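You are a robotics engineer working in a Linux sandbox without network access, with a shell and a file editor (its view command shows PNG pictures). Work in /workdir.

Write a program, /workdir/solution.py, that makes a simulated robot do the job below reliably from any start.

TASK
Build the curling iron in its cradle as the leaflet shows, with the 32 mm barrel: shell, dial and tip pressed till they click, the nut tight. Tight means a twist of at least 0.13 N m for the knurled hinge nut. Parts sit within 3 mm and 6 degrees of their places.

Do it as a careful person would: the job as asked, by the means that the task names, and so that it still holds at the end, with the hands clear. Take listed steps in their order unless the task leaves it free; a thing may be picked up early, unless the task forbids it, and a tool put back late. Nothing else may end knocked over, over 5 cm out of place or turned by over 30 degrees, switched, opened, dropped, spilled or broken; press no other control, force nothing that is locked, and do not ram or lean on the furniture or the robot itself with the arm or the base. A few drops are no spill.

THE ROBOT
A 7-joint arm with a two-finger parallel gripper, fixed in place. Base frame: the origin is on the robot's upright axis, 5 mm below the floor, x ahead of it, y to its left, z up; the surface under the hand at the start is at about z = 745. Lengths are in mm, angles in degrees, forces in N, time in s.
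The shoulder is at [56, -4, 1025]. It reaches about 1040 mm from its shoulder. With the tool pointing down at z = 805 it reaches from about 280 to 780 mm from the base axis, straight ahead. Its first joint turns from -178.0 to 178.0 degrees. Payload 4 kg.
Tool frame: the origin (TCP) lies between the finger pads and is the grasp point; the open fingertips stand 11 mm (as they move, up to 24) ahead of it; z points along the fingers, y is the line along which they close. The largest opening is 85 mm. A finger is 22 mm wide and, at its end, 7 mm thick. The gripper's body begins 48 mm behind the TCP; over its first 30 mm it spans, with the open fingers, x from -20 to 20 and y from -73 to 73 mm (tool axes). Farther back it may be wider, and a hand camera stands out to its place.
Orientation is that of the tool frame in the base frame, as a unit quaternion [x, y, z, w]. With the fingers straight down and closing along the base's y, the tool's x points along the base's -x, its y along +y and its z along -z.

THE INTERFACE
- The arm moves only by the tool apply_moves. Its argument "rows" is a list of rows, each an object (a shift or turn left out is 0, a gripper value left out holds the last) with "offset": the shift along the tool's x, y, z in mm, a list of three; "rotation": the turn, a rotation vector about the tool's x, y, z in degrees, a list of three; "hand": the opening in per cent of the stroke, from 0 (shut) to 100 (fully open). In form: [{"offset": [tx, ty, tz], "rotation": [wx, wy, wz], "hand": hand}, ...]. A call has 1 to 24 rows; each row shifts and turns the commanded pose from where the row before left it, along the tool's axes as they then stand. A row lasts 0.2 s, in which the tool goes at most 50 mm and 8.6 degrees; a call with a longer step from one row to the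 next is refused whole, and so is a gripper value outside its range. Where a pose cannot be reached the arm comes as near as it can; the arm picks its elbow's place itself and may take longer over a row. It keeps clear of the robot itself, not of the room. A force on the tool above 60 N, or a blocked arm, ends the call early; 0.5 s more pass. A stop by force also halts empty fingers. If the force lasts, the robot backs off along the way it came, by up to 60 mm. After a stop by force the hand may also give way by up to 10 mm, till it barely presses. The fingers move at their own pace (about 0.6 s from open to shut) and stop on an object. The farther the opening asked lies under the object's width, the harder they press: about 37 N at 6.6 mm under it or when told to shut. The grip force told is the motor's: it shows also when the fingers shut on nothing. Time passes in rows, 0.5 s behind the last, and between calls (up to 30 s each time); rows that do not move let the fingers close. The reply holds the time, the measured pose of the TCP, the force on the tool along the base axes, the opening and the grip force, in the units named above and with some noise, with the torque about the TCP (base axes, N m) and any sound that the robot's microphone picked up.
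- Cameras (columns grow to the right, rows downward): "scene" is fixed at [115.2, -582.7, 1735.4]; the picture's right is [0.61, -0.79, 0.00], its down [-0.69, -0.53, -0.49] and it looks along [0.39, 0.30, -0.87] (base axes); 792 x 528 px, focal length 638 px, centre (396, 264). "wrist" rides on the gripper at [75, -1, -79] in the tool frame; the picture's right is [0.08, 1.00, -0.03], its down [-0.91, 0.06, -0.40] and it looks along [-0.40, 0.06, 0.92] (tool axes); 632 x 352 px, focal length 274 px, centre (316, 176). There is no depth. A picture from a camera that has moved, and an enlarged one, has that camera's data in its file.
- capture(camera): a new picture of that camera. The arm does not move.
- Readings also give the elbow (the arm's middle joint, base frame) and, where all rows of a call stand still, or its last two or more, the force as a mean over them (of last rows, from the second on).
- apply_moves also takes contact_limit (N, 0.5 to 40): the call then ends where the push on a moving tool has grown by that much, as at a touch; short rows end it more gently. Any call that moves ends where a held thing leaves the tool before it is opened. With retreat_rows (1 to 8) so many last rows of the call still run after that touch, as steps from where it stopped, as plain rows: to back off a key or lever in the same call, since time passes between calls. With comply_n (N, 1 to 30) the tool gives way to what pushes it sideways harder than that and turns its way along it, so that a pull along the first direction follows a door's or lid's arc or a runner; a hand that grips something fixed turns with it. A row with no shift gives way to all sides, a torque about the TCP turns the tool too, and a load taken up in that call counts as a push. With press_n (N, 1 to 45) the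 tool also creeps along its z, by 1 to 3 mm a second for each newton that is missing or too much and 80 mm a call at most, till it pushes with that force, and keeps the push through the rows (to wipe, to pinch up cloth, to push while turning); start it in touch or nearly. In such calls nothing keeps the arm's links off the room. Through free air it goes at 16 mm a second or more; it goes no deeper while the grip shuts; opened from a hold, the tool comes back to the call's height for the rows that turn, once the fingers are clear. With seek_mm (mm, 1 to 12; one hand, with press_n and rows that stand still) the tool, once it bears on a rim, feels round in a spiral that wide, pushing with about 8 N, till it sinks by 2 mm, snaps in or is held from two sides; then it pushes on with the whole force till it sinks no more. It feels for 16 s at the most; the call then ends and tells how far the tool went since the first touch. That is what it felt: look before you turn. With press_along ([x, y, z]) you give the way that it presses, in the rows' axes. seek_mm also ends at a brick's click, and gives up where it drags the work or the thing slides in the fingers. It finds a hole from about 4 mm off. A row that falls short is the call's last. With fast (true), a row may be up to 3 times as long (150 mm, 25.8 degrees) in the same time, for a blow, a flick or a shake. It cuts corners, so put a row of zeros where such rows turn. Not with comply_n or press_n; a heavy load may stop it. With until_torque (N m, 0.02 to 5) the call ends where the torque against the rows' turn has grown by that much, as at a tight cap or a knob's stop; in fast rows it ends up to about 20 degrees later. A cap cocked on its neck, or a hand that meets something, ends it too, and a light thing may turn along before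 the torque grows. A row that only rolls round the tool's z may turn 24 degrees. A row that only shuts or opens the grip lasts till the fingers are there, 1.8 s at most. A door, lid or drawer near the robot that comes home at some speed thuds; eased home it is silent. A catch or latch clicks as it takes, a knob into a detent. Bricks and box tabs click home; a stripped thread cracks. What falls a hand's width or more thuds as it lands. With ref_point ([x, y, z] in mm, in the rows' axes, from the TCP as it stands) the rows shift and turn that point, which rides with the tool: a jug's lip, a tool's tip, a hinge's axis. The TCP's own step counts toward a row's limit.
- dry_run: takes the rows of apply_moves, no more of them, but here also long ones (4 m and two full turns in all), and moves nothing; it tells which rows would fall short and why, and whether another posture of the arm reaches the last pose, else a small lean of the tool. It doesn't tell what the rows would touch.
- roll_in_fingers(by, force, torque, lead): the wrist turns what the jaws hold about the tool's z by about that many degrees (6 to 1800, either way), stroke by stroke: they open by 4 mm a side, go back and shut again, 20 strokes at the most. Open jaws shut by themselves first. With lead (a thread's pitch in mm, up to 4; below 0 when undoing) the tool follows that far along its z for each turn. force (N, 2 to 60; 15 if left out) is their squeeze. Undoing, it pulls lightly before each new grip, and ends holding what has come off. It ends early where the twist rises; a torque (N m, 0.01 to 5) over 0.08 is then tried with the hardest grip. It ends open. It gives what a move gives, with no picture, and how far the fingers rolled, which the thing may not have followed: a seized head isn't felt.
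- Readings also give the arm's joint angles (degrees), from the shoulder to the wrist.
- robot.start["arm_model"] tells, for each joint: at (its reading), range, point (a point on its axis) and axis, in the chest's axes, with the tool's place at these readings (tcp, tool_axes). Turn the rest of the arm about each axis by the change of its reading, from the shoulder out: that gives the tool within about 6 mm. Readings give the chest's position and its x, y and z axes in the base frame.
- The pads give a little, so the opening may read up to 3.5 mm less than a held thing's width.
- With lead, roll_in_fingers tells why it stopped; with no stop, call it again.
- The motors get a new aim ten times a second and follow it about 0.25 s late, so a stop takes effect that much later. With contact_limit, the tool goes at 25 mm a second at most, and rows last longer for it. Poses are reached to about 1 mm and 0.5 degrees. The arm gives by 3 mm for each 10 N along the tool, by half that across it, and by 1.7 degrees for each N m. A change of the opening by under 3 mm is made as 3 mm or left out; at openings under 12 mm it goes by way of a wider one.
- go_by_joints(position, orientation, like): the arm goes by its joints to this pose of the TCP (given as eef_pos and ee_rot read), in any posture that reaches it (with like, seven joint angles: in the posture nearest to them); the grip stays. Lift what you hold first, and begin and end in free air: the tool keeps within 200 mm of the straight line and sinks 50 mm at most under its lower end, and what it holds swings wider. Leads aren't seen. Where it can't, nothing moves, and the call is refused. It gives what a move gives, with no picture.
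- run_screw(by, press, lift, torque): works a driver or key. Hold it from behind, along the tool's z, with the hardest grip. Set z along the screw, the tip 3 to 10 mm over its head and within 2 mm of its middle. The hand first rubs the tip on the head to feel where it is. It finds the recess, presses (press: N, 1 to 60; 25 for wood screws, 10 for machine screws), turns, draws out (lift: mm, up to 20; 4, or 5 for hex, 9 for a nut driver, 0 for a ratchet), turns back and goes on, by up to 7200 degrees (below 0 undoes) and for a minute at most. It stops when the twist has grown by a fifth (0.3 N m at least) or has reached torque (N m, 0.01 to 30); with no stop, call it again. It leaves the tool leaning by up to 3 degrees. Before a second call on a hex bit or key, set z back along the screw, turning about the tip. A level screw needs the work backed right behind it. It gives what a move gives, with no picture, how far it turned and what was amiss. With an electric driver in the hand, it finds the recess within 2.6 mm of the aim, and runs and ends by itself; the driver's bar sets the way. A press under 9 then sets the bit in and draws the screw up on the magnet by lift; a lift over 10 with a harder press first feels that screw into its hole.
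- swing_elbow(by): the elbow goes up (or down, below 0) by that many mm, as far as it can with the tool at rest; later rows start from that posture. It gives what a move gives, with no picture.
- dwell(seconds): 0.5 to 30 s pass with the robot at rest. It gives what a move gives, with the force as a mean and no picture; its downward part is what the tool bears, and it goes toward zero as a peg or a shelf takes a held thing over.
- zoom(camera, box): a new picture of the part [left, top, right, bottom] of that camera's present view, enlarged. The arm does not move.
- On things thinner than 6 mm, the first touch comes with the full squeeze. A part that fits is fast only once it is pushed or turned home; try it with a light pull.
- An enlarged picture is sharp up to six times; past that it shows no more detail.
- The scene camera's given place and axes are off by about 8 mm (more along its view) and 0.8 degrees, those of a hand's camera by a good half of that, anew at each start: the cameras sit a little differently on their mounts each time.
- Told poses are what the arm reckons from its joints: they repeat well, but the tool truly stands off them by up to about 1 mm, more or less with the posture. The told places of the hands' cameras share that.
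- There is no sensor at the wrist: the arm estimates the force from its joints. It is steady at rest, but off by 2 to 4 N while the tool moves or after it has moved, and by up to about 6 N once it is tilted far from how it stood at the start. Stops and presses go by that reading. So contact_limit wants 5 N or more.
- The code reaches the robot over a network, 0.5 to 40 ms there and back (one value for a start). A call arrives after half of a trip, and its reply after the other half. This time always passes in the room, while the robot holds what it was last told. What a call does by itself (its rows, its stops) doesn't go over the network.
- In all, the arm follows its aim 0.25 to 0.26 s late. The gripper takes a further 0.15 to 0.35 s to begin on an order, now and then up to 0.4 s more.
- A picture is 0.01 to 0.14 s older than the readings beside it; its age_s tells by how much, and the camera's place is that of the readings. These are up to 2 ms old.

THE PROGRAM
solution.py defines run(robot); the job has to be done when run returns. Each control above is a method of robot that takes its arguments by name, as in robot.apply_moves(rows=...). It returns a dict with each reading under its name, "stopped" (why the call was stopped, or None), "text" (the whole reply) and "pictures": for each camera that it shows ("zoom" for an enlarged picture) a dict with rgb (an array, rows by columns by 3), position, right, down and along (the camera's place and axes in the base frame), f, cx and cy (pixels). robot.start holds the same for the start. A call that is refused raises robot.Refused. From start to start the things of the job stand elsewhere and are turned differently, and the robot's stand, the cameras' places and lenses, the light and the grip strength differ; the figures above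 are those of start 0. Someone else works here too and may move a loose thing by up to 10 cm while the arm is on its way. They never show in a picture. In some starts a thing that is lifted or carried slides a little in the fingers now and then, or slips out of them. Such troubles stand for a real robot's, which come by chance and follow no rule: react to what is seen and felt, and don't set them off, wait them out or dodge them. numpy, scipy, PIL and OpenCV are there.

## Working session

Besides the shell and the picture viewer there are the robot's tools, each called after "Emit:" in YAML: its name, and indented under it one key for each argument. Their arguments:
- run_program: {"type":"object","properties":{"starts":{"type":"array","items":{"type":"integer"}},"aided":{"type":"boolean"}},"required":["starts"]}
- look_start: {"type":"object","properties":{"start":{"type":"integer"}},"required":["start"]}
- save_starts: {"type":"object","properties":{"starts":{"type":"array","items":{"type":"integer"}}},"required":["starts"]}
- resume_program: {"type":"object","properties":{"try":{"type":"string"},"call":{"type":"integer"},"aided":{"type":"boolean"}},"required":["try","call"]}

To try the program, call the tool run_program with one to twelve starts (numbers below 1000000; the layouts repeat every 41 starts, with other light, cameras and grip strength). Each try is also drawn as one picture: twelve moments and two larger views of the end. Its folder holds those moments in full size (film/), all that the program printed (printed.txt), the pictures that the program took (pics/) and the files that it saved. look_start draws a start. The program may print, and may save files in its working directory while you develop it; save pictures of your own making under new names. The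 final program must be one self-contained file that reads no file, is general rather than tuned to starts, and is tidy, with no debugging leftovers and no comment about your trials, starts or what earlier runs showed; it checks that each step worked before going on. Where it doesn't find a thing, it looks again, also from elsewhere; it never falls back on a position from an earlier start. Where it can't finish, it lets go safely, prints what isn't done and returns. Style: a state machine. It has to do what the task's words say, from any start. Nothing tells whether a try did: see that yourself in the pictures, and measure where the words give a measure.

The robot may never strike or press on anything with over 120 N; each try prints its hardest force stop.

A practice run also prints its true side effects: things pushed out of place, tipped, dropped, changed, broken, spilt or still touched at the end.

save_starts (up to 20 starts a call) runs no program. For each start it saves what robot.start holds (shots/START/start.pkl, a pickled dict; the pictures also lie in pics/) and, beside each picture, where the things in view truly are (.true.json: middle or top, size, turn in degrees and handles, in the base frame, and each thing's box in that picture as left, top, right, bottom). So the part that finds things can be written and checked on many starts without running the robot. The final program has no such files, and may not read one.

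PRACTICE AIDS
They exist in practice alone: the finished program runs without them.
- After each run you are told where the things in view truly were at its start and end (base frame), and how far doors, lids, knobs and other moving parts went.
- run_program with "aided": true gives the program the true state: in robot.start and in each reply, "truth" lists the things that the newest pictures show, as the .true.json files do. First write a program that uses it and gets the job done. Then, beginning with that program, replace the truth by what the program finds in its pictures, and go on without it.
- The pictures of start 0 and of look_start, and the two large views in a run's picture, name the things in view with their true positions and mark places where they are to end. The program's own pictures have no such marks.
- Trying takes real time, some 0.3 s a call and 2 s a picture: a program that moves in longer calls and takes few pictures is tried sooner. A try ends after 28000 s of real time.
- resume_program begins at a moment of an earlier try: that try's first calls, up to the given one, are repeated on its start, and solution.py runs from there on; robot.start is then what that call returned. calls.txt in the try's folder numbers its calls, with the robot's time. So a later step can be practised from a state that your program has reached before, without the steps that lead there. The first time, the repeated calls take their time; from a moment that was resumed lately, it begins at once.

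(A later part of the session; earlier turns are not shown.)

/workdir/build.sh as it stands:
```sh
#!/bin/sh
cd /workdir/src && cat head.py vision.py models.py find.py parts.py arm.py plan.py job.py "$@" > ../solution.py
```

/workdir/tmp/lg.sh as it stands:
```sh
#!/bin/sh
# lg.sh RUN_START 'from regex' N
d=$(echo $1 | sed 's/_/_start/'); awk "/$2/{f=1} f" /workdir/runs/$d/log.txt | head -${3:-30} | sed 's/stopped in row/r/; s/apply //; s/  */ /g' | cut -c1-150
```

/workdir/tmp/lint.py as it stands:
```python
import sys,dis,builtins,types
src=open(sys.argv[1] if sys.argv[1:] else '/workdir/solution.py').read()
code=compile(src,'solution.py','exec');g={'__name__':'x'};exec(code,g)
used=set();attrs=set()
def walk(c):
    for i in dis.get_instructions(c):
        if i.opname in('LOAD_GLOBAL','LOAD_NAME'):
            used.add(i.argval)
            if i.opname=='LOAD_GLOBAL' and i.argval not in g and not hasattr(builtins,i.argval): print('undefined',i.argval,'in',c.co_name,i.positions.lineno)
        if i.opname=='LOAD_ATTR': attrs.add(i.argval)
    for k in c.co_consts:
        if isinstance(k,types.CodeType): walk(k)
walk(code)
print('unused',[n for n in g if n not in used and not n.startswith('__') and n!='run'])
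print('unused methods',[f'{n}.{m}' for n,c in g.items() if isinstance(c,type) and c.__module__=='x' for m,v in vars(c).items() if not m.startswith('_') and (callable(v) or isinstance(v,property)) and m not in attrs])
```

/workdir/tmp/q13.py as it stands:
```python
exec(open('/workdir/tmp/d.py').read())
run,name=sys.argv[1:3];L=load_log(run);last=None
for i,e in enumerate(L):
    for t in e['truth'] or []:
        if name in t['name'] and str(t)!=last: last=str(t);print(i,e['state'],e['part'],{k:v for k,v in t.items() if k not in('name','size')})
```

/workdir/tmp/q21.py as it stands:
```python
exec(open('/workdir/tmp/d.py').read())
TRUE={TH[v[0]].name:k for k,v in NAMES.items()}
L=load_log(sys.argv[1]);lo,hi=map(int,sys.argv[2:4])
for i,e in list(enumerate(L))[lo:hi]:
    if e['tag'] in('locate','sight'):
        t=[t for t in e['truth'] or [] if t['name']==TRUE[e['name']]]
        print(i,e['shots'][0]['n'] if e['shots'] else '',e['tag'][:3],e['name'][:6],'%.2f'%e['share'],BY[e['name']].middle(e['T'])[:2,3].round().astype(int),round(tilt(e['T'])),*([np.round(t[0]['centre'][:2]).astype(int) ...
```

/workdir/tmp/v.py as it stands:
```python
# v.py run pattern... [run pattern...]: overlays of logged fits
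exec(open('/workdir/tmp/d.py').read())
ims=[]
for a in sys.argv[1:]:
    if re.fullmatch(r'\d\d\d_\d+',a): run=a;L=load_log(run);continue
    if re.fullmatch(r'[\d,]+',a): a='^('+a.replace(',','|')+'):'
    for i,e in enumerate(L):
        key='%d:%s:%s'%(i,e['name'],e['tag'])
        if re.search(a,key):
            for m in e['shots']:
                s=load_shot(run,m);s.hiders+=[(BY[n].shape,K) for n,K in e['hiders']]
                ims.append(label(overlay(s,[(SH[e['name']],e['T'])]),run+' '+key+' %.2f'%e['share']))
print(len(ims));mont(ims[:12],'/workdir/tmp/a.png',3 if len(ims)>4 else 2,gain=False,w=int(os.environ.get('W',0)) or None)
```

```bash
cd /workdir && python3 tmp/q21.py 043_50 0 400 | grep -E 'loc|clamp' | sed 's/  */ /g; s/\[ /[/g' | awk '{printf "%s%s", $0, (NR%2? " | ":"\n")}'; W=420 python3 tmp/v.py 043_50 '1[2-9].:clamp:sight$'
```

```text
6 175 loc lower 0.94 [403 -388] 0 [404 -387] 0 | 21 260 loc 32 mm 0.69 [637 109] 115 [638 109] 90
22 263 loc 32 mm 0.49 [648 123] 60 [638 109] 90 | 23 266 loc 32 mm 0.51 [647 123] 0 [638 109] 90
27 306 loc 32 mm 0.72 [621 134] 115 [621 135] 90 | 28 309 loc 32 mm 0.31 [634 155] 0 [621 135] 90
29 312 loc 32 mm 0.42 [648 181] 0 [621 135] 90 | 32 348 loc 32 mm 0.88 [616 135] 60 [617 135] 90
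33 351 loc 32 mm 0.44 [559 85] 0 [617 135] 90 | 34 354 loc 32 mm 0.41 [634 139] 0 [617 135] 90
37 391 loc 32 mm 0.78 [616 134] 180 [617 134] 90 | 38 394 loc 32 mm 0.39 [652 161] 0 [617 134] 90
39 397 loc 32 mm 0.33 [644 151] 0 [617 134] 90 | 56 498 loc board 0.95 [352 -480] 0 [353 -480] 0
72 582 loc swivel 0.84 [453 -209] 0 [453 -209] 0 | 91 667 loc button 0.85 [459 -226] 101 [460 -226] 99
92 670 loc button 0.09 [355 58] 0 [460 -226] 99 | 93 673 loc button 0.23 [352 43] 102 [460 -226] 99
96 705 loc button 0.99 [410 -278] 0 [410 -278] 0 | 118 813 loc upper 0.99 [464 -483] 0 [464 -483] 0
134 901 loc dial 0.93 [681 -20] 0 [681 -20] 0 | 147 953 sig clamp 0.85 [398 -142] 0 [399 -141] 0
148 958 sig clamp 0.88 [398 -143] 0 [399 -141] 0 | 151 990 loc clamp 0.68 [257 -287] 0 [395 -119] 177
152 993 loc clamp 0.30 [682 38] 0 [395 -119] 177 | 153 997 loc clamp 0.30 [359 -111] 0 [395 -119] 177
154 1002 sig clamp 0.38 [259 -286] 0 [395 -119] 177 | 155 1022 loc clamp 0.47 [438 -153] 0 [395 -119] 177
156 1026 loc clamp 0.08 [150 -454] 0 [395 -119] 177 | 157 1031 loc clamp 0.11 [250 -301] 0 [395 -119] 177
158 1075 loc clamp 0.20 [371 -814] 0 [395 -119] 177 | 159 1079 loc clamp 0.19 [359 -811] 0 [395 -119] 177
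160 1083 loc clamp 0.25 [408 -824] 0 [395 -119] 177 | 161 1097 loc clamp 0.84 [436 -153] 0 [395 -119] 177
162 1101 sig clamp 0.45 [435 -155] 0 [395 -119] 177 | 163 1117 loc clamp 0.32 [436 -153] 0 [395 -119] 177
164 1121 loc clamp 0.35 [316 -251] 0 [395 -119] 177 | 165 1125 loc clamp 0.25 [304 -298] 0 [395 -119] 177
166 1167 loc clamp 0.32 [313 -798] 0 [395 -119] 177 | 167 1171 loc clamp 0.35 [350 -808] 0 [395 -119] 177
168 1175 loc clamp 0.29 [276 -788] 0 [395 -119] 177 | 12
```

View /workdir/tmp/a.png

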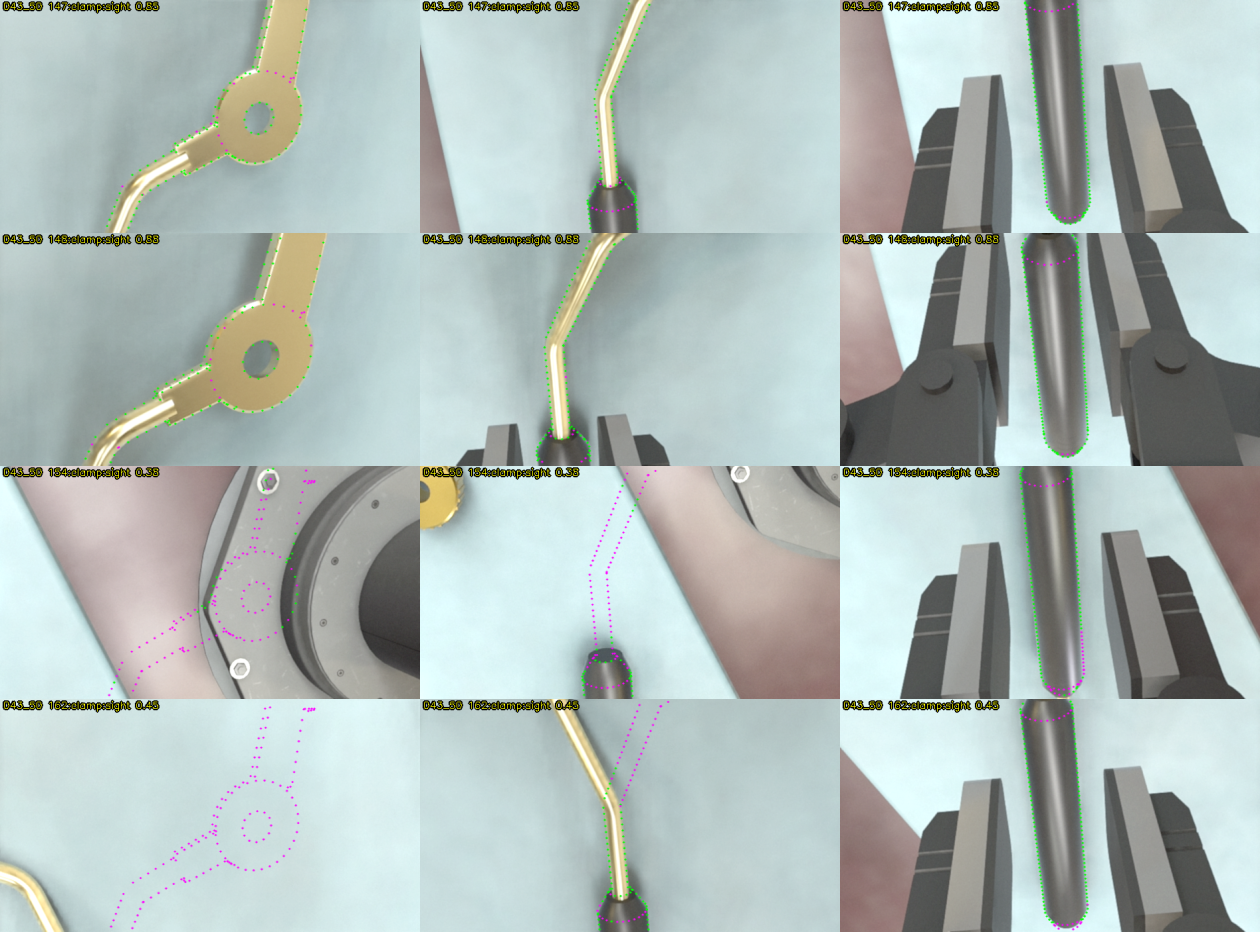

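```bash
cd /workdir && rm -rf src_bak4 && cp -r src src_bak4 && ./build.sh && python3 tmp/lint.py; ./build.sh dev.py
```

```text
unused []
unused methods ['Job.twist', 'Job.press', 'Job.lay', 'Job.screw']
```

Emit:
run_program:
  starts: [82,83,87,89,91,92,96,101]
  aided: true

```text
start 82: the program ran to its end; ended at 1052 s after 688 calls; force stops 0; side effects: none; picture: runs/044_start82/film.png
truly, at the start (base frame, mm): lower handle shell middle [649.0, -541.0, 769.0], turned -119.0 degrees; medium barrel middle [582.0, 131.0, 761.0], turned 78.0 degrees; control board middle [418.0, -504.0, 763.0], turned -120.0 degrees; cord swivel middle [647.0, -274.0, 754.0], turned 130.0 degrees; power button middle [550.0, -446.0, 754.0], turned 54.0 degrees; iron clamp middle [392.0, -220.0, 758.0], turned -77.0 degrees; upper handle shell middle [498.0, -544.0, 753.0], turned -114.0 degrees; heat dial middle [640.0, 15.0, 752.0], turned 147.0 degrees; knurled hinge nut middle [487.0, 310.0, 752.0], turned 162.0 degrees; cool tip middle [453.0, 186.0, 760.0], turned -147.0 degrees
truly, at the end (base frame, mm): lower handle shell middle [582.0, -242.0, 786.0], turned -98.0 degrees; medium barrel middle [602.0, -100.0, 779.0], turned 174.0 degrees; iron clamp middle [575.0, -174.0, 788.0], turned -98.0 degrees; upper handle shell middle [580.0, -256.0, 787.0], turned -98.0 degrees; heat dial middle [585.0, -226.0, 803.0], turned -98.0 degrees; knurled hinge nut middle [595.0, -155.0, 808.0], turned -116.0 degrees; cool tip middle [616.0, -1.0, 779.0], turned 10.0 degrees; thin barrel middle [526.0, 175.0, 760.0], turned 82.0 degrees; thick barrel middle [729.0, 180.0, 764.0], turned 119.0 degrees
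688  The curling iron is built.
cpu 71

start 83: the program ran to its end; ended at 1126 s after 773 calls; force stops 0; side effects: none; picture: runs/044_start83/film.png
truly, at the start (base frame, mm): lower handle shell middle [555.0, -524.0, 765.0], turned 100.0 degrees; medium barrel middle [517.0, 282.0, 757.0], turned 91.0 degrees; control board middle [397.0, -456.0, 758.0], turned 124.0 degrees; cord swivel middle [324.0, -371.0, 749.0], turned -83.0 degrees; power button middle [399.0, 121.0, 750.0], turned -108.0 degrees; iron clamp middle [377.0, -111.0, 754.0], turned 107.0 degrees; upper handle shell middle [725.0, -413.0, 749.0], turned -129.0 degrees; heat dial middle [377.0, 191.0, 747.0], turned -119.0 degrees; knurled hinge nut middle [444.0, -369.0, 747.0], turned 62.0 degrees; cool tip middle [341.0, 275.0, 756.0], turned -139.0 degrees; leaflet middle [752.0, -81.0, 873.0], turned -90.0 degrees; thin barrel middle [430.0, 267.0, 755.0], turned 89.0 degrees; thick barrel middle [634.0, 270.0, 760.0], turned 60.0 degrees
truly, at the end (base frame, mm): lower handle shell middle [542.0, -159.0, 782.0], turned -93.0 degrees; medium barrel middle [549.0, -15.0, 775.0], turned -180.0 degrees; cord swivel middle [538.0, -257.0, 774.0], turned -93.0 degrees; power button middle [541.0, -202.0, 787.0], turned -19.0 degrees; iron clamp middle [528.0, -91.0, 784.0], turned -93.0 degrees; upper handle shell middle [541.0, -172.0, 783.0], turned -93.0 degrees; heat dial middle [544.0, -142.0, 799.0], turned -93.0 degrees; knurled hinge nut middle [546.0, -71.0, 803.0], turned -145.0 degrees; cool tip middle [553.0, 85.0, 774.0], turned -179.0 degrees; leaflet middle [752.0, -81.0, 873.0], turned -90.0 degrees; thin barrel middle [430.0, 267.0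, 755.0], turned 89.0 degrees; thick barrel middle [634.0, 270.0, 760.0], turned 60.0 degrees
316 button approach: the button is no longer where it was
430 upper shell approach: the upper shell is no longer where it was
592 clamp check: the clamp does not sit as it should
773  The curling iron is built.
cpu 60

start 87: the program ran to its end; ended at 1104 s after 776 calls; force stops 0; side effects: none; picture: runs/044_start87/film.png
truly, at the start (base frame, mm): lower handle shell middle [279.0, -845.0, 769.0], turned 38.0 degrees; medium barrel middle [534.0, -82.0, 762.0], turned 61.0 degrees; control board middle [110.0, -596.0, 763.0], turned -124.0 degrees; cord swivel middle [-12.0, -763.0, 754.0], turned 26.0 degrees; power button middle [383.0, -101.0, 754.0], turned -63.0 degrees; iron clamp middle [237.0, -378.0, 758.0], turned 76.0 degrees; upper handle shell middle [176.0, -684.0, 753.0], turned -165.0 degrees; heat dial middle [21.0, -549.0, 752.0], turned -152.0 degrees; knurled hinge nut middle [370.0, -194.0, 752.0], turned -9.0 degrees; cool tip middle [351.0, -5.0, 760.0], turned 169.0 degrees
truly, at the end (base frame, mm): lower handle shell middle [348.0, -456.0, 786.0], turned -122.0 degrees; medium barrel middle [424.0, -334.0, 779.0], turned 164.0 degrees; cord swivel middle [296.0, -541.0, 778.0], turned -122.0 degrees; power button middle [325.0, -495.0, 791.0], turned -3.0 degrees; iron clamp middle [369.0, -391.0, 788.0], turned -122.0 degrees; upper handle shell middle [341.0, -468.0, 788.0], turned -122.0 degrees; heat dial middle [357.0, -443.0, 803.0], turned -122.0 degrees; knurled hinge nut middle [394.0, -382.0, 808.0], turned 50.0 degrees; cool tip middle [477.0, -250.0, 779.0], turned -66.0 degrees; thick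 barrel middle [646.0, -166.0, 764.0], turned 69.0 degrees; thin barrel middle [468.0, 7.0, 760.0], turned 80.0 degrees; leaflet middle [641.0, -498.0, 878.0], turned -129.0 degrees
776  The curling iron is built.
cpu 66

start 89: the program ran to its end; ended at 662 s after 533 calls; force stops 0; side effects: none; picture: runs/044_start89/film.png
truly, at the start (base frame, mm): lower handle shell middle [498.0, -455.0, 756.0], turned -116.0 degrees; medium barrel middle [534.0, -136.0, 748.0], turned 66.0 degrees; control board middle [49.0, -570.0, 750.0], turned -164.0 degrees; cord swivel middle [55.0, -672.0, 741.0], turned 9.0 degrees; power button middle [110.0, -628.0, 741.0], turned -98.0 degrees; iron clamp middle [219.0, -394.0, 745.0], turned 96.0 degrees; upper handle shell middle [303.0, -738.0, 740.0], turned -109.0 degrees; heat dial middle [334.0, -176.0, 739.0], turned -16.0 degrees; knurled hinge nut middle [349.0, -77.0, 739.0], turned -116.0 degrees; cool tip middle [434.0, 11.0, 747.0], turned -173.0 degrees
truly, at the end (base frame, mm): lower handle shell middle [350.0, -475.0, 773.0], turned -125.0 degrees; medium barrel middle [433.0, -357.0, 766.0], turned -125.0 degrees; control board middle [342.0, -487.0, 775.0], turned -124.0 degrees; cord swivel middle [295.0, -556.0, 766.0], turned -125.0 degrees; power button middle [325.0, -512.0, 778.0], turned -43.0 degrees; iron clamp middle [219.0, -394.0, 745.0], turned 96.0 degrees; upper handle shell middle [279.0, -472.0, 760.0], turned -125.0 degrees; heat dial middle [334.0, -176.0, 739.0], turned -16.0 degrees; knurled hinge nut middle [349.0, -77.0, 739.0], turned -116.0 degrees; cool tip middle [434.0, 11.0, 747.0], turned -173.0 degrees
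445 upper shell carry: stopped in row 17: the held thing left the tool; the commanded pose is now the measured one
518 upper shell approach: the upper shell cannot be reached
532 upper shell approach: the upper shell cannot be reached
533 upper shell Not in place: upper shell, dial, clamp, nut, tip.
cpu 57

start 91: the program ran to its end; ended at 1034 s after 686 calls; force stops 0; side effects: none; picture: runs/044_start91/film.png
truly, at the start (base frame, mm): lower handle shell middle [709.0, -463.0, 757.0], turned -71.0 degrees; medium barrel middle [631.0, 194.0, 749.0], turned 71.0 degrees; control board middle [321.0, -497.0, 750.0], turned -113.0 degrees; cord swivel middle [491.0, -129.0, 741.0], turned 41.0 degrees; power button middle [453.0, -303.0, 742.0], turned 65.0 degrees; iron clamp middle [399.0, -141.0, 746.0], turned -104.0 degrees; upper handle shell middle [468.0, -517.0, 741.0], turned 62.0 degrees; heat dial middle [688.0, 0.0, 739.0], turned 163.0 degrees; knurled hinge nut middle [314.0, -339.0, 739.0], turned 96.0 degrees; cool tip middle [526.0, 311.0, 748.0], turned -164.0 degrees
truly, at the end (base frame, mm): lower handle shell middle [567.0, -233.0, 774.0], turned -105.0 degrees; medium barrel middle [603.0, -94.0, 767.0], turned 176.0 degrees; cord swivel middle [542.0, -329.0, 766.0], turned -105.0 degrees; power button middle [557.0, -276.0, 779.0], turned 139.0 degrees; iron clamp middle [568.0, -165.0, 776.0], turned -105.0 degrees; upper handle shell middle [564.0, -247.0, 775.0], turned -105.0 degrees; heat dial middle [571.0, -218.0, 791.0], turned -104.0 degrees; knurled hinge nut middle [589.0, -148.0, 795.0], turned 173.0 degrees; cool tip middle [628.0, 3.0, 766.0], turned -168.0 degrees; thin barrel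 middle [518.0, 188.0, 747.0], turned 42.0 degrees; thick barrel middle [739.0, 125.0, 752.0], turned 51.0 degrees; leaflet middle [847.0, -129.0, 865.0], turned -113.0 degrees
686  The curling iron is built.
cpu 64

start 92: the program ran to its end; ended at 1086 s after 718 calls; force stops 0; side effects: none; picture: runs/044_start92/film.png
truly, at the start (base frame, mm): lower handle shell middle [504.0, -723.0, 769.0], turned 10.0 degrees; medium barrel middle [722.0, -58.0, 761.0], turned 58.0 degrees; control board middle [296.0, -523.0, 762.0], turned 142.0 degrees; cord swivel middle [510.0, -168.0, 753.0], turned -135.0 degrees; power button middle [356.0, -607.0, 754.0], turned -118.0 degrees; iron clamp middle [359.0, -348.0, 758.0], turned -134.0 degrees; upper handle shell middle [305.0, -673.0, 753.0], turned 141.0 degrees; heat dial middle [499.0, -70.0, 751.0], turned 83.0 degrees; knurled hinge nut middle [433.0, -578.0, 751.0], turned 44.0 degrees; cool tip middle [650.0, 142.0, 760.0], turned 145.0 degrees
truly, at the end (base frame, mm): lower handle shell middle [528.0, -410.0, 786.0], turned -125.0 degrees; medium barrel middle [611.0, -293.0, 779.0], turned 146.0 degrees; cord swivel middle [471.0, -492.0, 778.0], turned -125.0 degrees; iron clamp middle [553.0, -346.0, 788.0], turned -126.0 degrees; upper handle shell middle [520.0, -422.0, 787.0], turned -125.0 degrees; heat dial middle [538.0, -397.0, 803.0], turned -125.0 degrees; knurled hinge nut middle [579.0, -339.0, 807.0], turned 100.0 degrees; cool tip middle [669.0, -212.0, 778.0], turned -179.0 degrees; thin barrel middle [647.0, -17.0, 759.0], turned 71.0 degrees
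718  The curling iron is built.
cpu 70

start 96: the program ran to its end; ended at 1029 s after 694 calls; force stops 0; side effects: none; picture: runs/044_start96/film.png
truly, at the start (base frame, mm): lower handle shell middle [537.0, -378.0, 763.0], turned -85.0 degrees; medium barrel middle [494.0, 256.0, 755.0], turned 84.0 degrees; control board middle [286.0, -389.0, 756.0], turned -150.0 degrees; cord swivel middle [443.0, -406.0, 747.0], turned 39.0 degrees; power button middle [388.0, 424.0, 748.0], turned -167.0 degrees; iron clamp middle [385.0, -132.0, 752.0], turned 91.0 degrees; upper handle shell middle [301.0, -514.0, 747.0], turned -167.0 degrees; heat dial middle [355.0, -403.0, 745.0], turned 147.0 degrees; knurled hinge nut middle [413.0, 93.0, 745.0], turned 130.0 degrees; cool tip middle [398.0, 364.0, 754.0], turned 175.0 degrees; thin barrel middle [440.0, 269.0, 753.0], turned 83.0 degrees; thick barrel middle [635.0, 271.0, 758.0], turned 59.0 degrees
truly, at the end (base frame, mm): lower handle shell middle [507.0, -147.0, 780.0], turned -97.0 degrees; medium barrel middle [524.0, -4.0, 773.0], turned 173.0 degrees; cord swivel middle [496.0, -245.0, 772.0], turned -97.0 degrees; power button middle [503.0, -191.0, 785.0], turned -99.0 degrees; iron clamp middle [498.0, -79.0, 782.0], turned -97.0 degrees; upper handle shell middle [506.0, -161.0, 781.0], turned -97.0 degrees; heat dial middle [510.0, -131.0, 797.0], turned -96.0 degrees; knurled hinge nut middle [518.0, -59.0, 801.0], turned -147.0 degrees; cool tip middle [535.0, 95.0, 772.0], turned -21.0 degrees; thin barrel middle [440.0, 269.0, 753.0], turned 83.0 degrees; thick barrel middle [635.0, 271.0, 758.0], turned 59.0 degrees; leaflet middle [785.0, -172.0, 871.0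], turned -102.0 degrees
304 button approach: the button is no longer where it was
694  The curling iron is built.
cpu 56

start 101: the program ran to its end; ended at 1050 s after 693 calls; force stops 0; side effects: none; picture: runs/044_start101/film.png
truly, at the start (base frame, mm): lower handle shell middle [405.0, -754.0, 761.0], turned -53.0 degrees; medium barrel middle [507.0, -104.0, 753.0], turned 57.0 degrees; control board middle [330.0, -575.0, 754.0], turned 42.0 degrees; cord swivel middle [9.0, -465.0, 745.0], turned 109.0 degrees; power button middle [326.0, -142.0, 746.0], turned -45.0 degrees; iron clamp middle [299.0, -95.0, 750.0], turned 62.0 degrees; upper handle shell middle [121.0, -448.0, 745.0], turned -120.0 degrees; heat dial middle [505.0, 96.0, 743.0], turned -130.0 degrees; knurled hinge nut middle [236.0, -591.0, 743.0], turned 151.0 degrees; cool tip middle [452.0, 58.0, 752.0], turned 178.0 degrees; thin barrel middle [434.0, -43.0, 751.0], turned 44.0 degrees; thick barrel middle [619.0, -122.0, 756.0], turned 43.0 degrees; leaflet middle [558.0, -534.0, 869.0], turned -126.0 degrees
truly, at the end (base frame, mm): lower handle shell middle [301.0, -440.0, 778.0], turned -128.0 degrees; medium barrel middle [390.0, -328.0, 771.0], turned 143.0 degrees; cord swivel middle [239.0, -519.0, 770.0], turned -128.0 degrees; power button middle [274.0, -476.0, 783.0], turned 8.0 degrees; iron clamp middle [329.0, -378.0, 780.0], turned -129.0 degrees; upper handle shell middle [292.0, -451.0, 779.0], turned -128.0 degrees; heat dial middle [311.0, -428.0, 795.0], turned -128.0 degrees; knurled hinge nut middle [355.0, -371.0, 799.0], turned -154.0 degrees; cool tip middle [452.0, -249.0, 771.0], turned -140.0 degrees; thin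 barrel middle [434.0, -43.0, 751.0], turned 44.0 degrees; leaflet middle [558.0, -534.0, 869.0], turned -126.0 degrees; thick barrel middle [619.0, -122.0, 756.0], turned 43.0 degrees
559 nut carry: the nut slid in the fingers
693  The curling iron is built.
cpu 66
```

```bash
cd /workdir && tmp/lg.sh 044_89 'TAKE upper' 34; python3 tmp/q13.py 044_89 'upper handle shell' | tail -4; W=420 python3 tmp/v.py 044_89 '^[7-9].:upper shell:(locate|sight_held)'
```

```text
396 t500 cpu44 TAKE upper shell polar [692. -66. 759. -42. -13. -15.] final False opening 50 width 35.6
 403 F [-1.9, 1.08, -0.31] gap 36.1 
404 t508 cpu44 SET_DOWN upper shell 
 407 7 F [-2.7, 0.4, 0.3] gap 36.1 r 8 
409 t521 cpu44 INSPECT upper shell 
 #78 sight_cradle cradle 1 1.00 [-0.17 0.09 -0.17 0. 0. 0. ]
 #79 sight_built board 2 0.95 [ 0.99 -0.03 0.64 0.01 0.21 0.57]
 #80 sight_built board 2 0.95 [ 0.99 -0.03 0.64 0.02 0.21 0.57]
 #81 sight_cradle cradle 1 0.99 [ 0.02 -0.09 0.04 0. 0. -0. ]
 #82 sight_built swivel 2 0.96 [-0.06 0.75 0.13 -0.4 -0.02 0.31]
 #83 sight_built swivel 2 0.97 [-0.05 0.76 0.16 -0.42 -0.01 0.31]
423 t534 cpu45 APPROACH upper shell 
 #84 sight upper shell 3 0.98 [ 0.6 0.22 0.12 -0. 0. 0.22]
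 #85 sight upper shell 3 0.99 [-0.19 -0.23 0.19 -0. -0. 0. ]
434 t543 cpu46 TAKE upper shell polar [660. -78. 757. 53. -0. -0.] final True opening 50 width 35.6
 438 F [-1.04, 1.1, -0.56] gap 36.1 
 #86 sight_held upper shell 3 0.98 [ 0.05 0.53 -0. -0. 0. 0.01]
 #87 sight_held upper shell 3 0.98 [ 0.11 0.53 -0.12 -0. 0.17 0.01]
443 t551 cpu46 CARRY upper shell 
 445 F [-0.9, 0.1, -0.2] gap 0.0 r 17: the held thing left the tool; the commanded pose is now the measured one 
!! carry: r 17: the held thing left the tool; the commanded pose is now the measured one
445 t560 cpu46 RECOVER upper shell 
446 t561 cpu46 APPROACH upper shell 
446 t561 cpu46 LOOK_FOR_PART upper shell 
 #88 locate upper shell 1 0.36 [ 1.5 -0.21 0.01 0. -0. -0.85]
 #89 locate upper shell 1 0.44 [ -6.8 6.42 17. 180. 1.1 0. ]
 #90 locate upper shell 2 0.40 [ 1.7 -3.18 18. -1.43 126.63 -126.63]
 #91 locate upper shell 2 0.78 [ 1.07 3.43 17.1 180. 0.09 0. ]
 #92 locate upper shell 2 0.77 [ 0.94 3.58 17.11 180. -0.06 0. ]
 #93 locate upper shell 1 0.67 [ 6.49 0.45 0.01 -0. 0. 0.04]
518 t643 cpu54 APPROACH upper shell 
!! approach: the upper shell cannot be reached
518 t643 cpu55 RECOVER upper shell 
518 t643 cpu55 APPROACH upper shell 
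0 find_cradle lower shell {'centre': [303.0, -738.0, 740.0], 'yaw': -109.0, 'tilt': 0, 'foot_top_z': [732.0, 749.0]}
78 inspect upper shell {'centre': [198.0, -645.0, 740.0], 'yaw': -25.0, 'tilt': 0, 'foot_top_z': [732.0, 749.0]}
86 take upper shell {'centre': [198.0, -646.0, 765.0], 'yaw': -25.0, 'tilt': 0, 'foot_top_z': [757.0, 774.0]}
88 look_for_part upper shell {'centre': [279.0, -472.0, 760.0], 'yaw': -125.0, 'tilt': 70, 'foot_top_z': [740.0, 781.0]}
17
```

View /workdir/tmp/a.png

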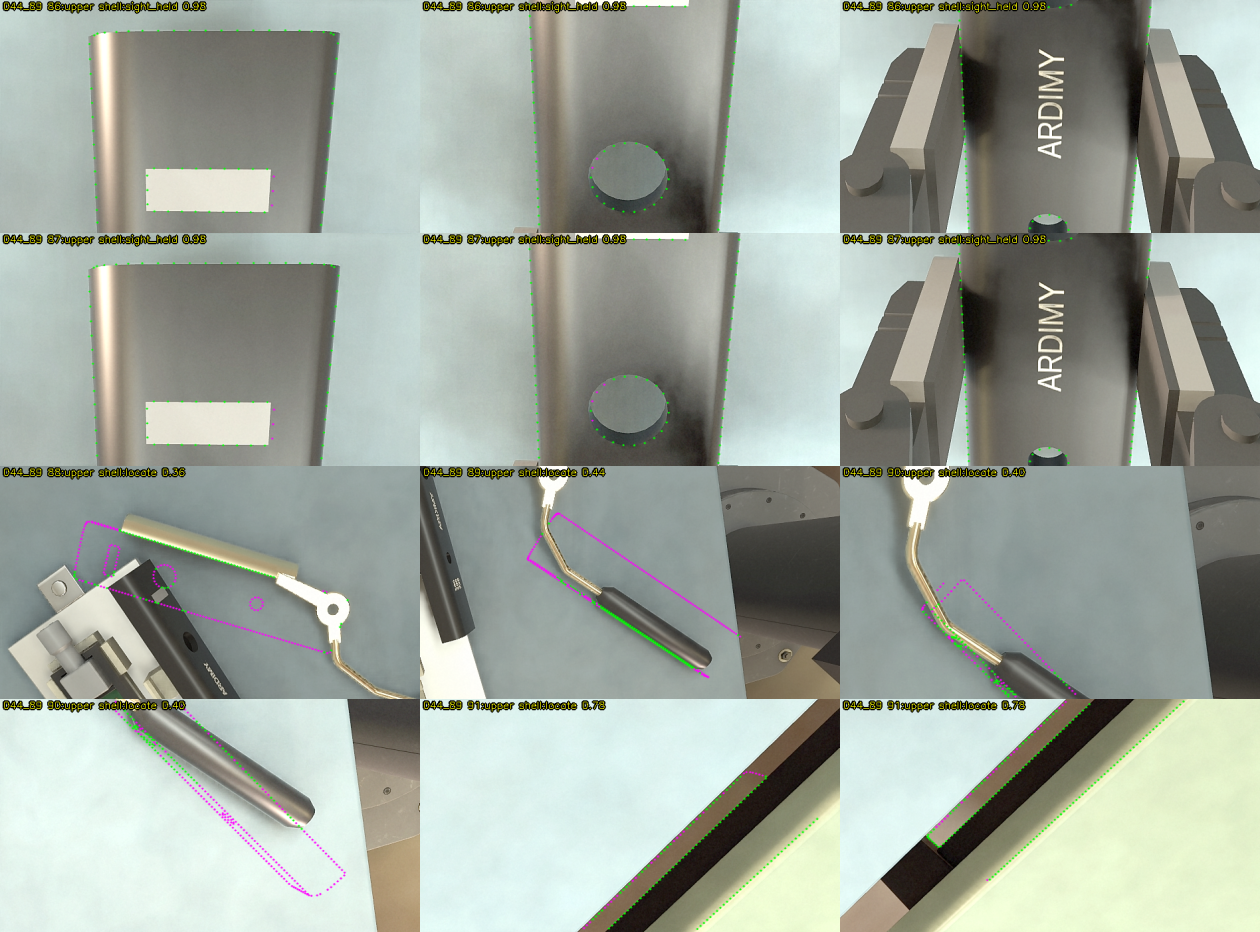

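```bash
cd /workdir && tmp/lg.sh 044_83 'TAKE clamp' 42 | grep -v "sight_cradle" | cut -c1-120; python3 tmp/q13.py 044_83 'iron clamp' | tail -6 | cut -c1-150
```

```text
548 t697 cpu54 TAKE clamp polar [337. -11. 767. -62. -0. -0.] final True opening 19 width 5.4
 552 F [-2.66, 1.83, 0.54] gap 5.6 
 #110 sight_held clamp 3 0.93 [ 0.16 0.39 -0.04 -0.24 -0.13 -0.04]
 #111 sight_held clamp 3 0.93 [-0.07 0.78 -0.39 -1.68 -0.41 0.02]
557 t704 cpu54 CARRY clamp 
 #112 sight_held clamp 3 0.91 [ 0.05 -0.08 0.4 0.2 -0.23 -0.07]
 #113 sight_held clamp 3 0.92 [-0.23 0.22 0.75 -0.32 -0.49 0.07]
 #115 sight_host peg clamp 1 0.95 [ 1.05 0.42 0. -0. 0. -0. ]
567 t718 cpu55 INSERT clamp 
 572 6 err [-0.05 -0.28 11.24] rot [ 0. -0.2 -0.4] F [-2.0, 1.8, -1.3] gap 5.6 
572 t726 cpu55 LAY clamp 
 #116 sight_held clamp 3 0.85 [-0.11 0.01 1.18 0.79 -0.52 -0.05]
 #117 sight_held clamp 3 0.92 [ 0.59 -0.79 2.79 4.73 1.32 -0.07]
 577 6 err [-0.58 0.29 2.74] rot [ 0.4 -0.1 -0.2] F [-0.7, 1.5, 2.2] gap 5.6 r 11 
577 t730 cpu55 RELEASE clamp 
581 t734 cpu55 CHECK clamp 
 #119 sight_built clamp 5 0.93 [ 0.04 2.23 1.81 6.18 -1.49 -0.97]
 #120 sight_built clamp 5 0.91 [ 0.22 1.93 1.12 5.93 -1.66 -0.86]
!! check: the clamp does not sit as it should
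592 t743 cpu55 RECOVER clamp 
592 t743 cpu55 APPROACH clamp 
 #121 sight clamp 3 0.89 [-0.29 -0.18 0.09 0. 0.02 0.17]
 #122 sight clamp 3 0.92 [ 0.5 -0.06 -0.09 0. 0. 0.02]
603 t753 cpu55 TAKE clamp polar [421. -16. 795. 103. -0. -6.] final True opening 19 width 5.4
 606 F [-2.99, -1.04, -0.05] gap 5.6 
 #123 sight_held clamp 3 0.92 [-0.22 -0.03 -0.02 -0.16 -0.09 -0.15]
 #124 sight_held clamp 3 0.92 [-0.8 0.59 -0.25 -2.1 -0.71 -0.04]
611 t759 cpu56 CARRY clamp 
 #125 sight_held clamp 3 0.87 [-0.24 0.08 -0.2 -0.42 -0.11 -0.07]
 #126 sight_held clamp 3 0.92 [-0.36 0.61 -0.53 -2.02 -0.43 -0.01]
 #128 sight_host peg clamp 1 1.00 [-0.49 -0.46 0. -0. 0. -0. ]
618 t762 cpu56 INSERT clamp 
 624 6 err [ 0.06 -0.38 9.8 ] rot [ 0.2 0. -0.1] F [-0.7, 0.9, -1.4] gap 5.6 
624 t771 cpu56 LAY clamp 
 #129 sight_held clamp 3 0.92 [ 0.31 0.14 -0.14 -0.15 0.03 -0.08]
 #130 sight_held clamp 3 0.92 [ 0.29 0.19 -0.02 -0.18 0.29 -0.04]
 629 6 err [-0.07 0.21 0.6 ] rot [ 0.2 -0.1 -0.1] F [0.2, 0.5, 2.4] gap 5.6 r 11 
629 t775 cpu56 RELEASE clamp 
633 t779 cpu56 CHECK clamp 
123 take clamp {'centre': [528.0, -91.0, 809.0], 'yaw': -94.0, 'tilt': 7, 'foot_top_z': [786.0, 831.0]}
125 carry clamp {'centre': [528.0, -91.0, 835.0], 'yaw': -93.0, 'tilt': 0, 'foot_top_z': [822.0, 849.0]}
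129 lay clamp {'centre': [527.0, -91.0, 794.0], 'yaw': -93.0, 'tilt': 0, 'foot_top_z': [780.0, 807.0]}
131 check clamp {'centre': [528.0, -90.0, 784.0], 'yaw': -93.0, 'tilt': 1, 'foot_top_z': [769.0, 799.0]}
142 check nut {'centre': [528.0, -91.0, 784.0], 'yaw': -93.0, 'tilt': 0, 'foot_top_z': [769.0, 798.0]}
153 check tip {'centre': [528.0, -91.0, 784.0], 'yaw': -93.0, 'tilt': 1, 'foot_top_z': [768.0, 799.0]}
```

Emit:
run_program:
  starts: [20,21,22,23,24,25,26,27]
  aided: true

```text
start 20: the program ran to its end; ended at 1082 s after 745 calls; force stops 0; side effects: none; picture: runs/045_start20/film.png
truly, at the start (base frame, mm): lower handle shell middle [376.0, -597.0, 767.0], turned -77.0 degrees; medium barrel middle [686.0, 31.0, 759.0], turned 62.0 degrees; control board middle [544.0, -389.0, 760.0], turned 77.0 degrees; cord swivel middle [256.0, -468.0, 751.0], turned -40.0 degrees; power button middle [171.0, -467.0, 752.0], turned 105.0 degrees; iron clamp middle [410.0, -171.0, 756.0], turned -93.0 degrees; upper handle shell middle [177.0, -575.0, 751.0], turned -125.0 degrees; heat dial middle [585.0, -76.0, 750.0], turned -83.0 degrees; knurled hinge nut middle [708.0, 176.0, 750.0], turned 101.0 degrees; cool tip middle [583.0, 200.0, 758.0], turned 172.0 degrees; thin barrel middle [554.0, 45.0, 757.0], turned 69.0 degrees; thick barrel middle [732.0, -73.0, 762.0], turned 56.0 degrees
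truly, at the end (base frame, mm): lower handle shell middle [482.0, -344.0, 784.0], turned -122.0 degrees; medium barrel middle [559.0, -222.0, 777.0], turned 163.0 degrees; cord swivel middle [430.0, -429.0, 776.0], turned -121.0 degrees; power button middle [460.0, -382.0, 789.0], turned 162.0 degrees; iron clamp middle [504.0, -279.0, 786.0], turned -122.0 degrees; upper handle shell middle [475.0, -356.0, 785.0], turned -122.0 degrees; heat dial middle [491.0, -331.0, 801.0], turned -122.0 degrees; knurled hinge nut middle [529.0, -269.0, 805.0], turned 156.0 degrees; cool tip middle [611.0, -137.0, 776.0], turned 51.0 degrees; thin barrel middle [554.0, 45.0, 757.0], turned 69.0 degrees; thick barrel middle [732.0, -73.0, 762.0], turned 56.0 degrees
448 upper shell carry: the upper shell slid in the fingers
745  The curling iron is built.
cpu 51

start 21: the program ran to its end; ended at 1032 s after 688 calls; force stops 0; side effects: none; picture: runs/045_start21/film.png
truly, at the start (base frame, mm): lower handle shell middle [301.0, -772.0, 768.0], turned -147.0 degrees; medium barrel middle [649.0, -17.0, 760.0], turned 43.0 degrees; control board middle [398.0, -532.0, 761.0], turned 55.0 degrees; cord swivel middle [240.0, -503.0, 752.0], turned 177.0 degrees; power button middle [402.0, -202.0, 753.0], turned -142.0 degrees; iron clamp middle [273.0, -223.0, 757.0], turned -111.0 degrees; upper handle shell middle [107.0, -655.0, 752.0], turned -152.0 degrees; heat dial middle [543.0, 61.0, 750.0], turned 48.0 degrees; knurled hinge nut middle [23.0, -552.0, 750.0], turned 138.0 degrees; cool tip middle [563.0, 144.0, 759.0], turned 137.0 degrees
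truly, at the end (base frame, mm): lower handle shell middle [426.0, -387.0, 785.0], turned -126.0 degrees; medium barrel middle [511.0, -271.0, 778.0], turned 147.0 degrees; cord swivel middle [368.0, -467.0, 777.0], turned -126.0 degrees; power button middle [401.0, -423.0, 790.0], turned -88.0 degrees; iron clamp middle [452.0, -323.0, 787.0], turned -127.0 degrees; upper handle shell middle [418.0, -398.0, 786.0], turned -126.0 degrees; heat dial middle [436.0, -375.0, 802.0], turned -125.0 degrees; knurled hinge nut middle [478.0, -316.0, 806.0], turned -168.0 degrees; cool tip middle [570.0, -190.0, 778.0], turned -106.0 degrees; thin barrel middle [579.0, 18.0, 758.0], turned 37.0 degrees; thick barrel middle [751.0, -94.0, 763.0], turned -9.0 degrees
688  The curling iron is built.
cpu 48

start 22: the program ran to its end; ended at 1144 s after 797 calls; force stops 0; side effects: none; picture: runs/045_start22/film.png
truly, at the start (base frame, mm): lower handle shell middle [283.0, -767.0, 759.0], turned 1.0 degrees; medium barrel middle [587.0, -122.0, 752.0], turned 59.0 degrees; control board middle [112.0, -587.0, 753.0], turned -134.0 degrees; cord swivel middle [28.0, -514.0, 744.0], turned -87.0 degrees; power button middle [283.0, -607.0, 744.0], turned 38.0 degrees; iron clamp middle [268.0, -350.0, 748.0], turned -108.0 degrees; upper handle shell middle [165.0, -723.0, 743.0], turned 57.0 degrees; heat dial middle [492.0, 4.0, 742.0], turned 177.0 degrees; knurled hinge nut middle [516.0, 82.0, 742.0], turned -61.0 degrees; cool tip middle [566.0, 46.0, 750.0], turned 162.0 degrees; thin barrel middle [461.0, -86.0, 750.0], turned 25.0 degrees; thick barrel middle [701.0, -217.0, 754.0], turned 50.0 degrees; leaflet middle [619.0, -572.0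, 868.0], turned -141.0 degrees
truly, at the end (base frame, mm): lower handle shell middle [353.0, -471.0, 776.0], turned -130.0 degrees; medium barrel middle [446.0, -361.0, 769.0], turned -123.0 degrees; cord swivel middle [289.0, -546.0, 769.0], turned -130.0 degrees; power button middle [325.0, -505.0, 781.0], turned 43.0 degrees; iron clamp middle [384.0, -409.0, 778.0], turned -131.0 degrees; upper handle shell middle [344.0, -482.0, 778.0], turned -131.0 degrees; heat dial middle [364.0, -459.0, 793.0], turned -130.0 degrees; knurled hinge nut middle [410.0, -404.0, 798.0], turned -11.0 degrees; cool tip middle [511.0, -285.0, 769.0], turned -25.0 degrees; thin barrel middle [461.0, -86.0, 750.0], turned 25.0 degrees; thick barrel middle [701.0, -217.0, 754.0], turned 50.0 degrees; leaflet middle [619.0, -572.0, 868.0], turned -141.0 degrees
797  The curling iron is built.
cpu 56

start 23: the program ran to its end; ended at 730 s after 588 calls; force stops 0; side effects: none; picture: runs/045_start23/film.png
truly, at the start (base frame, mm): lower handle shell middle [107.0, -577.0, 764.0], turned -83.0 degrees; medium barrel middle [562.0, -7.0, 757.0], turned 63.0 degrees; control board middle [206.0, -434.0, 758.0], turned -180.0 degrees; cord swivel middle [369.0, -522.0, 749.0], turned -40.0 degrees; power button middle [513.0, -306.0, 749.0], turned 58.0 degrees; iron clamp middle [289.0, -173.0, 753.0], turned -122.0 degrees; upper handle shell middle [261.0, -627.0, 748.0], turned -167.0 degrees; heat dial middle [398.0, 49.0, 747.0], turned -133.0 degrees; knurled hinge nut middle [188.0, -357.0, 747.0], turned -35.0 degrees; cool tip middle [474.0, 116.0, 755.0], turned 139.0 degrees; leaflet middle [640.0, -478.0, 873.0], turned -134.0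 degrees
truly, at the end (base frame, mm): lower handle shell middle [399.0, -361.0, 781.0], turned -122.0 degrees; medium barrel middle [476.0, -239.0, 774.0], turned -139.0 degrees; cord swivel middle [347.0, -445.0, 773.0], turned -122.0 degrees; power button middle [376.0, -397.0, 786.0], turned 114.0 degrees; iron clamp middle [420.0, -296.0, 783.0], turned -122.0 degrees; upper handle shell middle [391.0, -372.0, 783.0], turned -122.0 degrees; heat dial middle [407.0, -346.0, 798.0], turned -122.0 degrees; knurled hinge nut middle [508.0, -352.0, 747.0], turned 22.0 degrees; cool tip middle [474.0, 116.0, 755.0], turned 139.0 degrees; leaflet middle [640.0, -478.0, 873.0], turned -134.0 degrees; thick barrel middle [624.0, -93.0, 759.0], turned 61.0 degrees; thin barrel middle [495.0, 34.0, 755.0], turned 53.0 degrees
119 lower shell approach: the lower shell is no longer where it was
562 nut carry: the nut slid in the fingers
583 nut carry: the nut slid in the fingers
588 nut Not in place: nut, tip.
cpu 48

start 24: the program ran to its end; ended at 1017 s after 699 calls; force stops 0; side effects: none; picture: runs/045_start24/film.png
truly, at the start (base frame, mm): lower handle shell middle [214.0, -688.0, 770.0], turned -136.0 degrees; medium barrel middle [631.0, -185.0, 762.0], turned 46.0 degrees; control board middle [233.0, -300.0, 763.0], turned 20.0 degrees; cord swivel middle [130.0, -494.0, 754.0], turned -149.0 degrees; power button middle [747.0, -91.0, 755.0], turned 102.0 degrees; iron clamp middle [311.0, -334.0, 759.0], turned -142.0 degrees; upper handle shell middle [324.0, -781.0, 754.0], turned -114.0 degrees; heat dial middle [49.0, -588.0, 752.0], turned 160.0 degrees; knurled hinge nut middle [449.0, -153.0, 752.0], turned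 144.0 degrees; cool tip middle [556.0, -11.0, 761.0], turned 165.0 degrees; thin barrel middle [563.0, -145.0, 760.0], turned 39.0 degrees; leaflet middle [621.0, -585.0, 878.0], turned -131.0 degrees
truly, at the end (base frame, mm): lower handle shell middle [384.0, -479.0, 787.0], turned -136.0 degrees; medium barrel middle [489.0, -380.0, 780.0], turned -152.0 degrees; cord swivel middle [313.0, -548.0, 779.0], turned -136.0 degrees; iron clamp middle [421.0, -422.0, 789.0], turned -137.0 degrees; upper handle shell middle [374.0, -489.0, 788.0], turned -136.0 degrees; heat dial middle [396.0, -468.0, 804.0], turned -136.0 degrees; knurled hinge nut middle [448.0, -419.0, 808.0], turned -168.0 degrees; cool tip middle [561.0, -311.0, 779.0], turned -171.0 degrees; thin barrel middle [563.0, -145.0, 760.0], turned 39.0 degrees
699  The curling iron is built.
cpu 47

start 25: the program ran to its end; ended at 1105 s after 756 calls; force stops 0; side effects: none; picture: runs/045_start25/film.png
truly, at the start (base frame, mm): lower handle shell middle [364.0, -721.0, 758.0], turned -23.0 degrees; medium barrel middle [658.0, -112.0, 750.0], turned 57.0 degrees; control board middle [145.0, -421.0, 752.0], turned 65.0 degrees; cord swivel middle [522.0, -2.0, 742.0], turned -84.0 degrees; power button middle [103.0, -574.0, 743.0], turned 30.0 degrees; iron clamp middle [344.0, -216.0, 747.0], turned -102.0 degrees; upper handle shell middle [233.0, -610.0, 742.0], turned -122.0 degrees; heat dial middle [93.0, -725.0, 741.0], turned -52.0 degrees; knurled hinge nut middle [620.0, 55.0, 741.0], turned 73.0 degrees; cool tip middle [649.0, 100.0, 749.0], turned -176.0 degrees; leaflet middle [626.0, -493.0, 866.0], turned -136.0 degrees
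truly, at the end (base frame, mm): lower handle shell middle [435.0, -415.0, 775.0], turned -133.0 degrees; medium barrel middle [532.0, -309.0, 768.0], turned -145.0 degrees; cord swivel middle [368.0, -488.0, 767.0], turned -133.0 degrees; power button middle [406.0, -448.0, 780.0], turned 77.0 degrees; iron clamp middle [467.0, -354.0, 777.0], turned -133.0 degrees; upper handle shell middle [425.0, -425.0, 776.0], turned -133.0 degrees; heat dial middle [446.0, -404.0, 792.0], turned -132.0 degrees; knurled hinge nut middle [494.0, -350.0, 796.0], turned 121.0 degrees; cool tip middle [599.0, -235.0, 768.0], turned -10.0 degrees; thin barrel middle [637.0, -7.0, 749.0], turned 41.0 degrees; leaflet middle [626.0, -493.0, 866.0], turned -136.0 degrees; thick barrel middle [756.0, -188.0, 753.0], turned 25.0 degrees
282 board approach: the board is no longer where it was
756  The curling iron is built.
cpu 56

start 26: the program ran to its end; ended at 985 s after 670 calls; force stops 0; side effects: none; picture: runs/045_start26/film.png
truly, at the start (base frame, mm): lower handle shell middle [316.0, -695.0, 761.0], turned 132.0 degrees; medium barrel middle [586.0, -103.0, 753.0], turned 46.0 degrees; control board middle [25.0, -462.0, 754.0], turned -110.0 degrees; cord swivel middle [165.0, -231.0, 745.0], turned -139.0 degrees; power button middle [356.0, -85.0, 746.0], turned -136.0 degrees; iron clamp middle [282.0, -268.0, 750.0], turned -142.0 degrees; upper handle shell middle [29.0, -698.0, 745.0], turned 10.0 degrees; heat dial middle [384.0, -106.0, 743.0], turned 54.0 degrees; knurled hinge nut middle [145.0, -453.0, 743.0], turned -160.0 degrees; cool tip middle [442.0, -9.0, 752.0], turned -178.0 degrees; leaflet middle [600.0, -547.0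, 869.0], turned -143.0 degrees; thin barrel middle [511.0, -68.0, 751.0], turned 38.0 degrees; thick barrel middle [628.0, -184.0, 756.0], turned 48.0 degrees
truly, at the end (base frame, mm): lower handle shell middle [335.0, -405.0, 778.0], turned -136.0 degrees; medium barrel middle [439.0, -305.0, 771.0], turned 147.0 degrees; cord swivel middle [263.0, -473.0, 770.0], turned -137.0 degrees; power button middle [304.0, -436.0, 783.0], turned -94.0 degrees; iron clamp middle [372.0, -347.0, 780.0], turned -137.0 degrees; upper handle shell middle [325.0, -414.0, 779.0], turned -137.0 degrees; heat dial middle [347.0, -394.0, 795.0], turned -136.0 degrees; knurled hinge nut middle [399.0, -344.0, 799.0], turned -115.0 degrees; cool tip middle [511.0, -235.0, 771.0], turned -94.0 degrees; thin barrel middle [511.0, -68.0, 751.0], turned 38.0 degrees; thick barrel middle [628.0, -184.0, 756.0], turned 48.0 degrees; leaflet middle [600.0, -547.0, 869.0], turned -143.0 degrees
670  The curling iron is built.
cpu 49

start 27: the program ran to its end; ended at 946 s after 650 calls; force stops 0; side effects: none; picture: runs/045_start27/film.png
truly, at the start (base frame, mm): lower handle shell middle [391.0, -513.0, 765.0], turned 39.0 degrees; medium barrel middle [621.0, -16.0, 757.0], turned 60.0 degrees; control board middle [93.0, -508.0, 758.0], turned -151.0 degrees; cord swivel middle [165.0, -358.0, 749.0], turned -7.0 degrees; power button middle [444.0, -59.0, 750.0], turned -167.0 degrees; iron clamp middle [283.0, -187.0, 754.0], turned -101.0 degrees; upper handle shell middle [261.0, -573.0, 749.0], turned -123.0 degrees; heat dial middle [296.0, -673.0, 747.0], turned -35.0 degrees; knurled hinge nut middle [545.0, 202.0, 747.0], turned 109.0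 degrees; cool tip middle [513.0, 115.0, 756.0], turned 162.0 degrees; thin barrel middle [569.0, 62.0, 755.0], turned 52.0 degrees; thick barrel middle [720.0, -88.0, 760.0], turned 28.0 degrees
truly, at the end (base frame, mm): lower handle shell middle [421.0, -345.0, 782.0], turned -124.0 degrees; medium barrel middle [502.0, -226.0, 775.0], turned 168.0 degrees; cord swivel middle [365.0, -428.0, 774.0], turned -124.0 degrees; power button middle [397.0, -383.0, 787.0], turned -112.0 degrees; iron clamp middle [444.0, -281.0, 784.0], turned -125.0 degrees; upper handle shell middle [413.0, -357.0, 783.0], turned -125.0 degrees; heat dial middle [430.0, -333.0, 799.0], turned -124.0 degrees; knurled hinge nut middle [470.0, -273.0, 803.0], turned 167.0 degrees; cool tip middle [557.0, -144.0, 775.0], turned -62.0 degrees; thin barrel middle [569.0, 62.0, 755.0], turned 52.0 degrees; thick barrel middle [720.0, -88.0, 760.0], turned 28.0 degrees; leaflet middle [662.0, -443.0, 873.0], turned -127.0 degrees
650  The curling iron is built.
cpu 45
```

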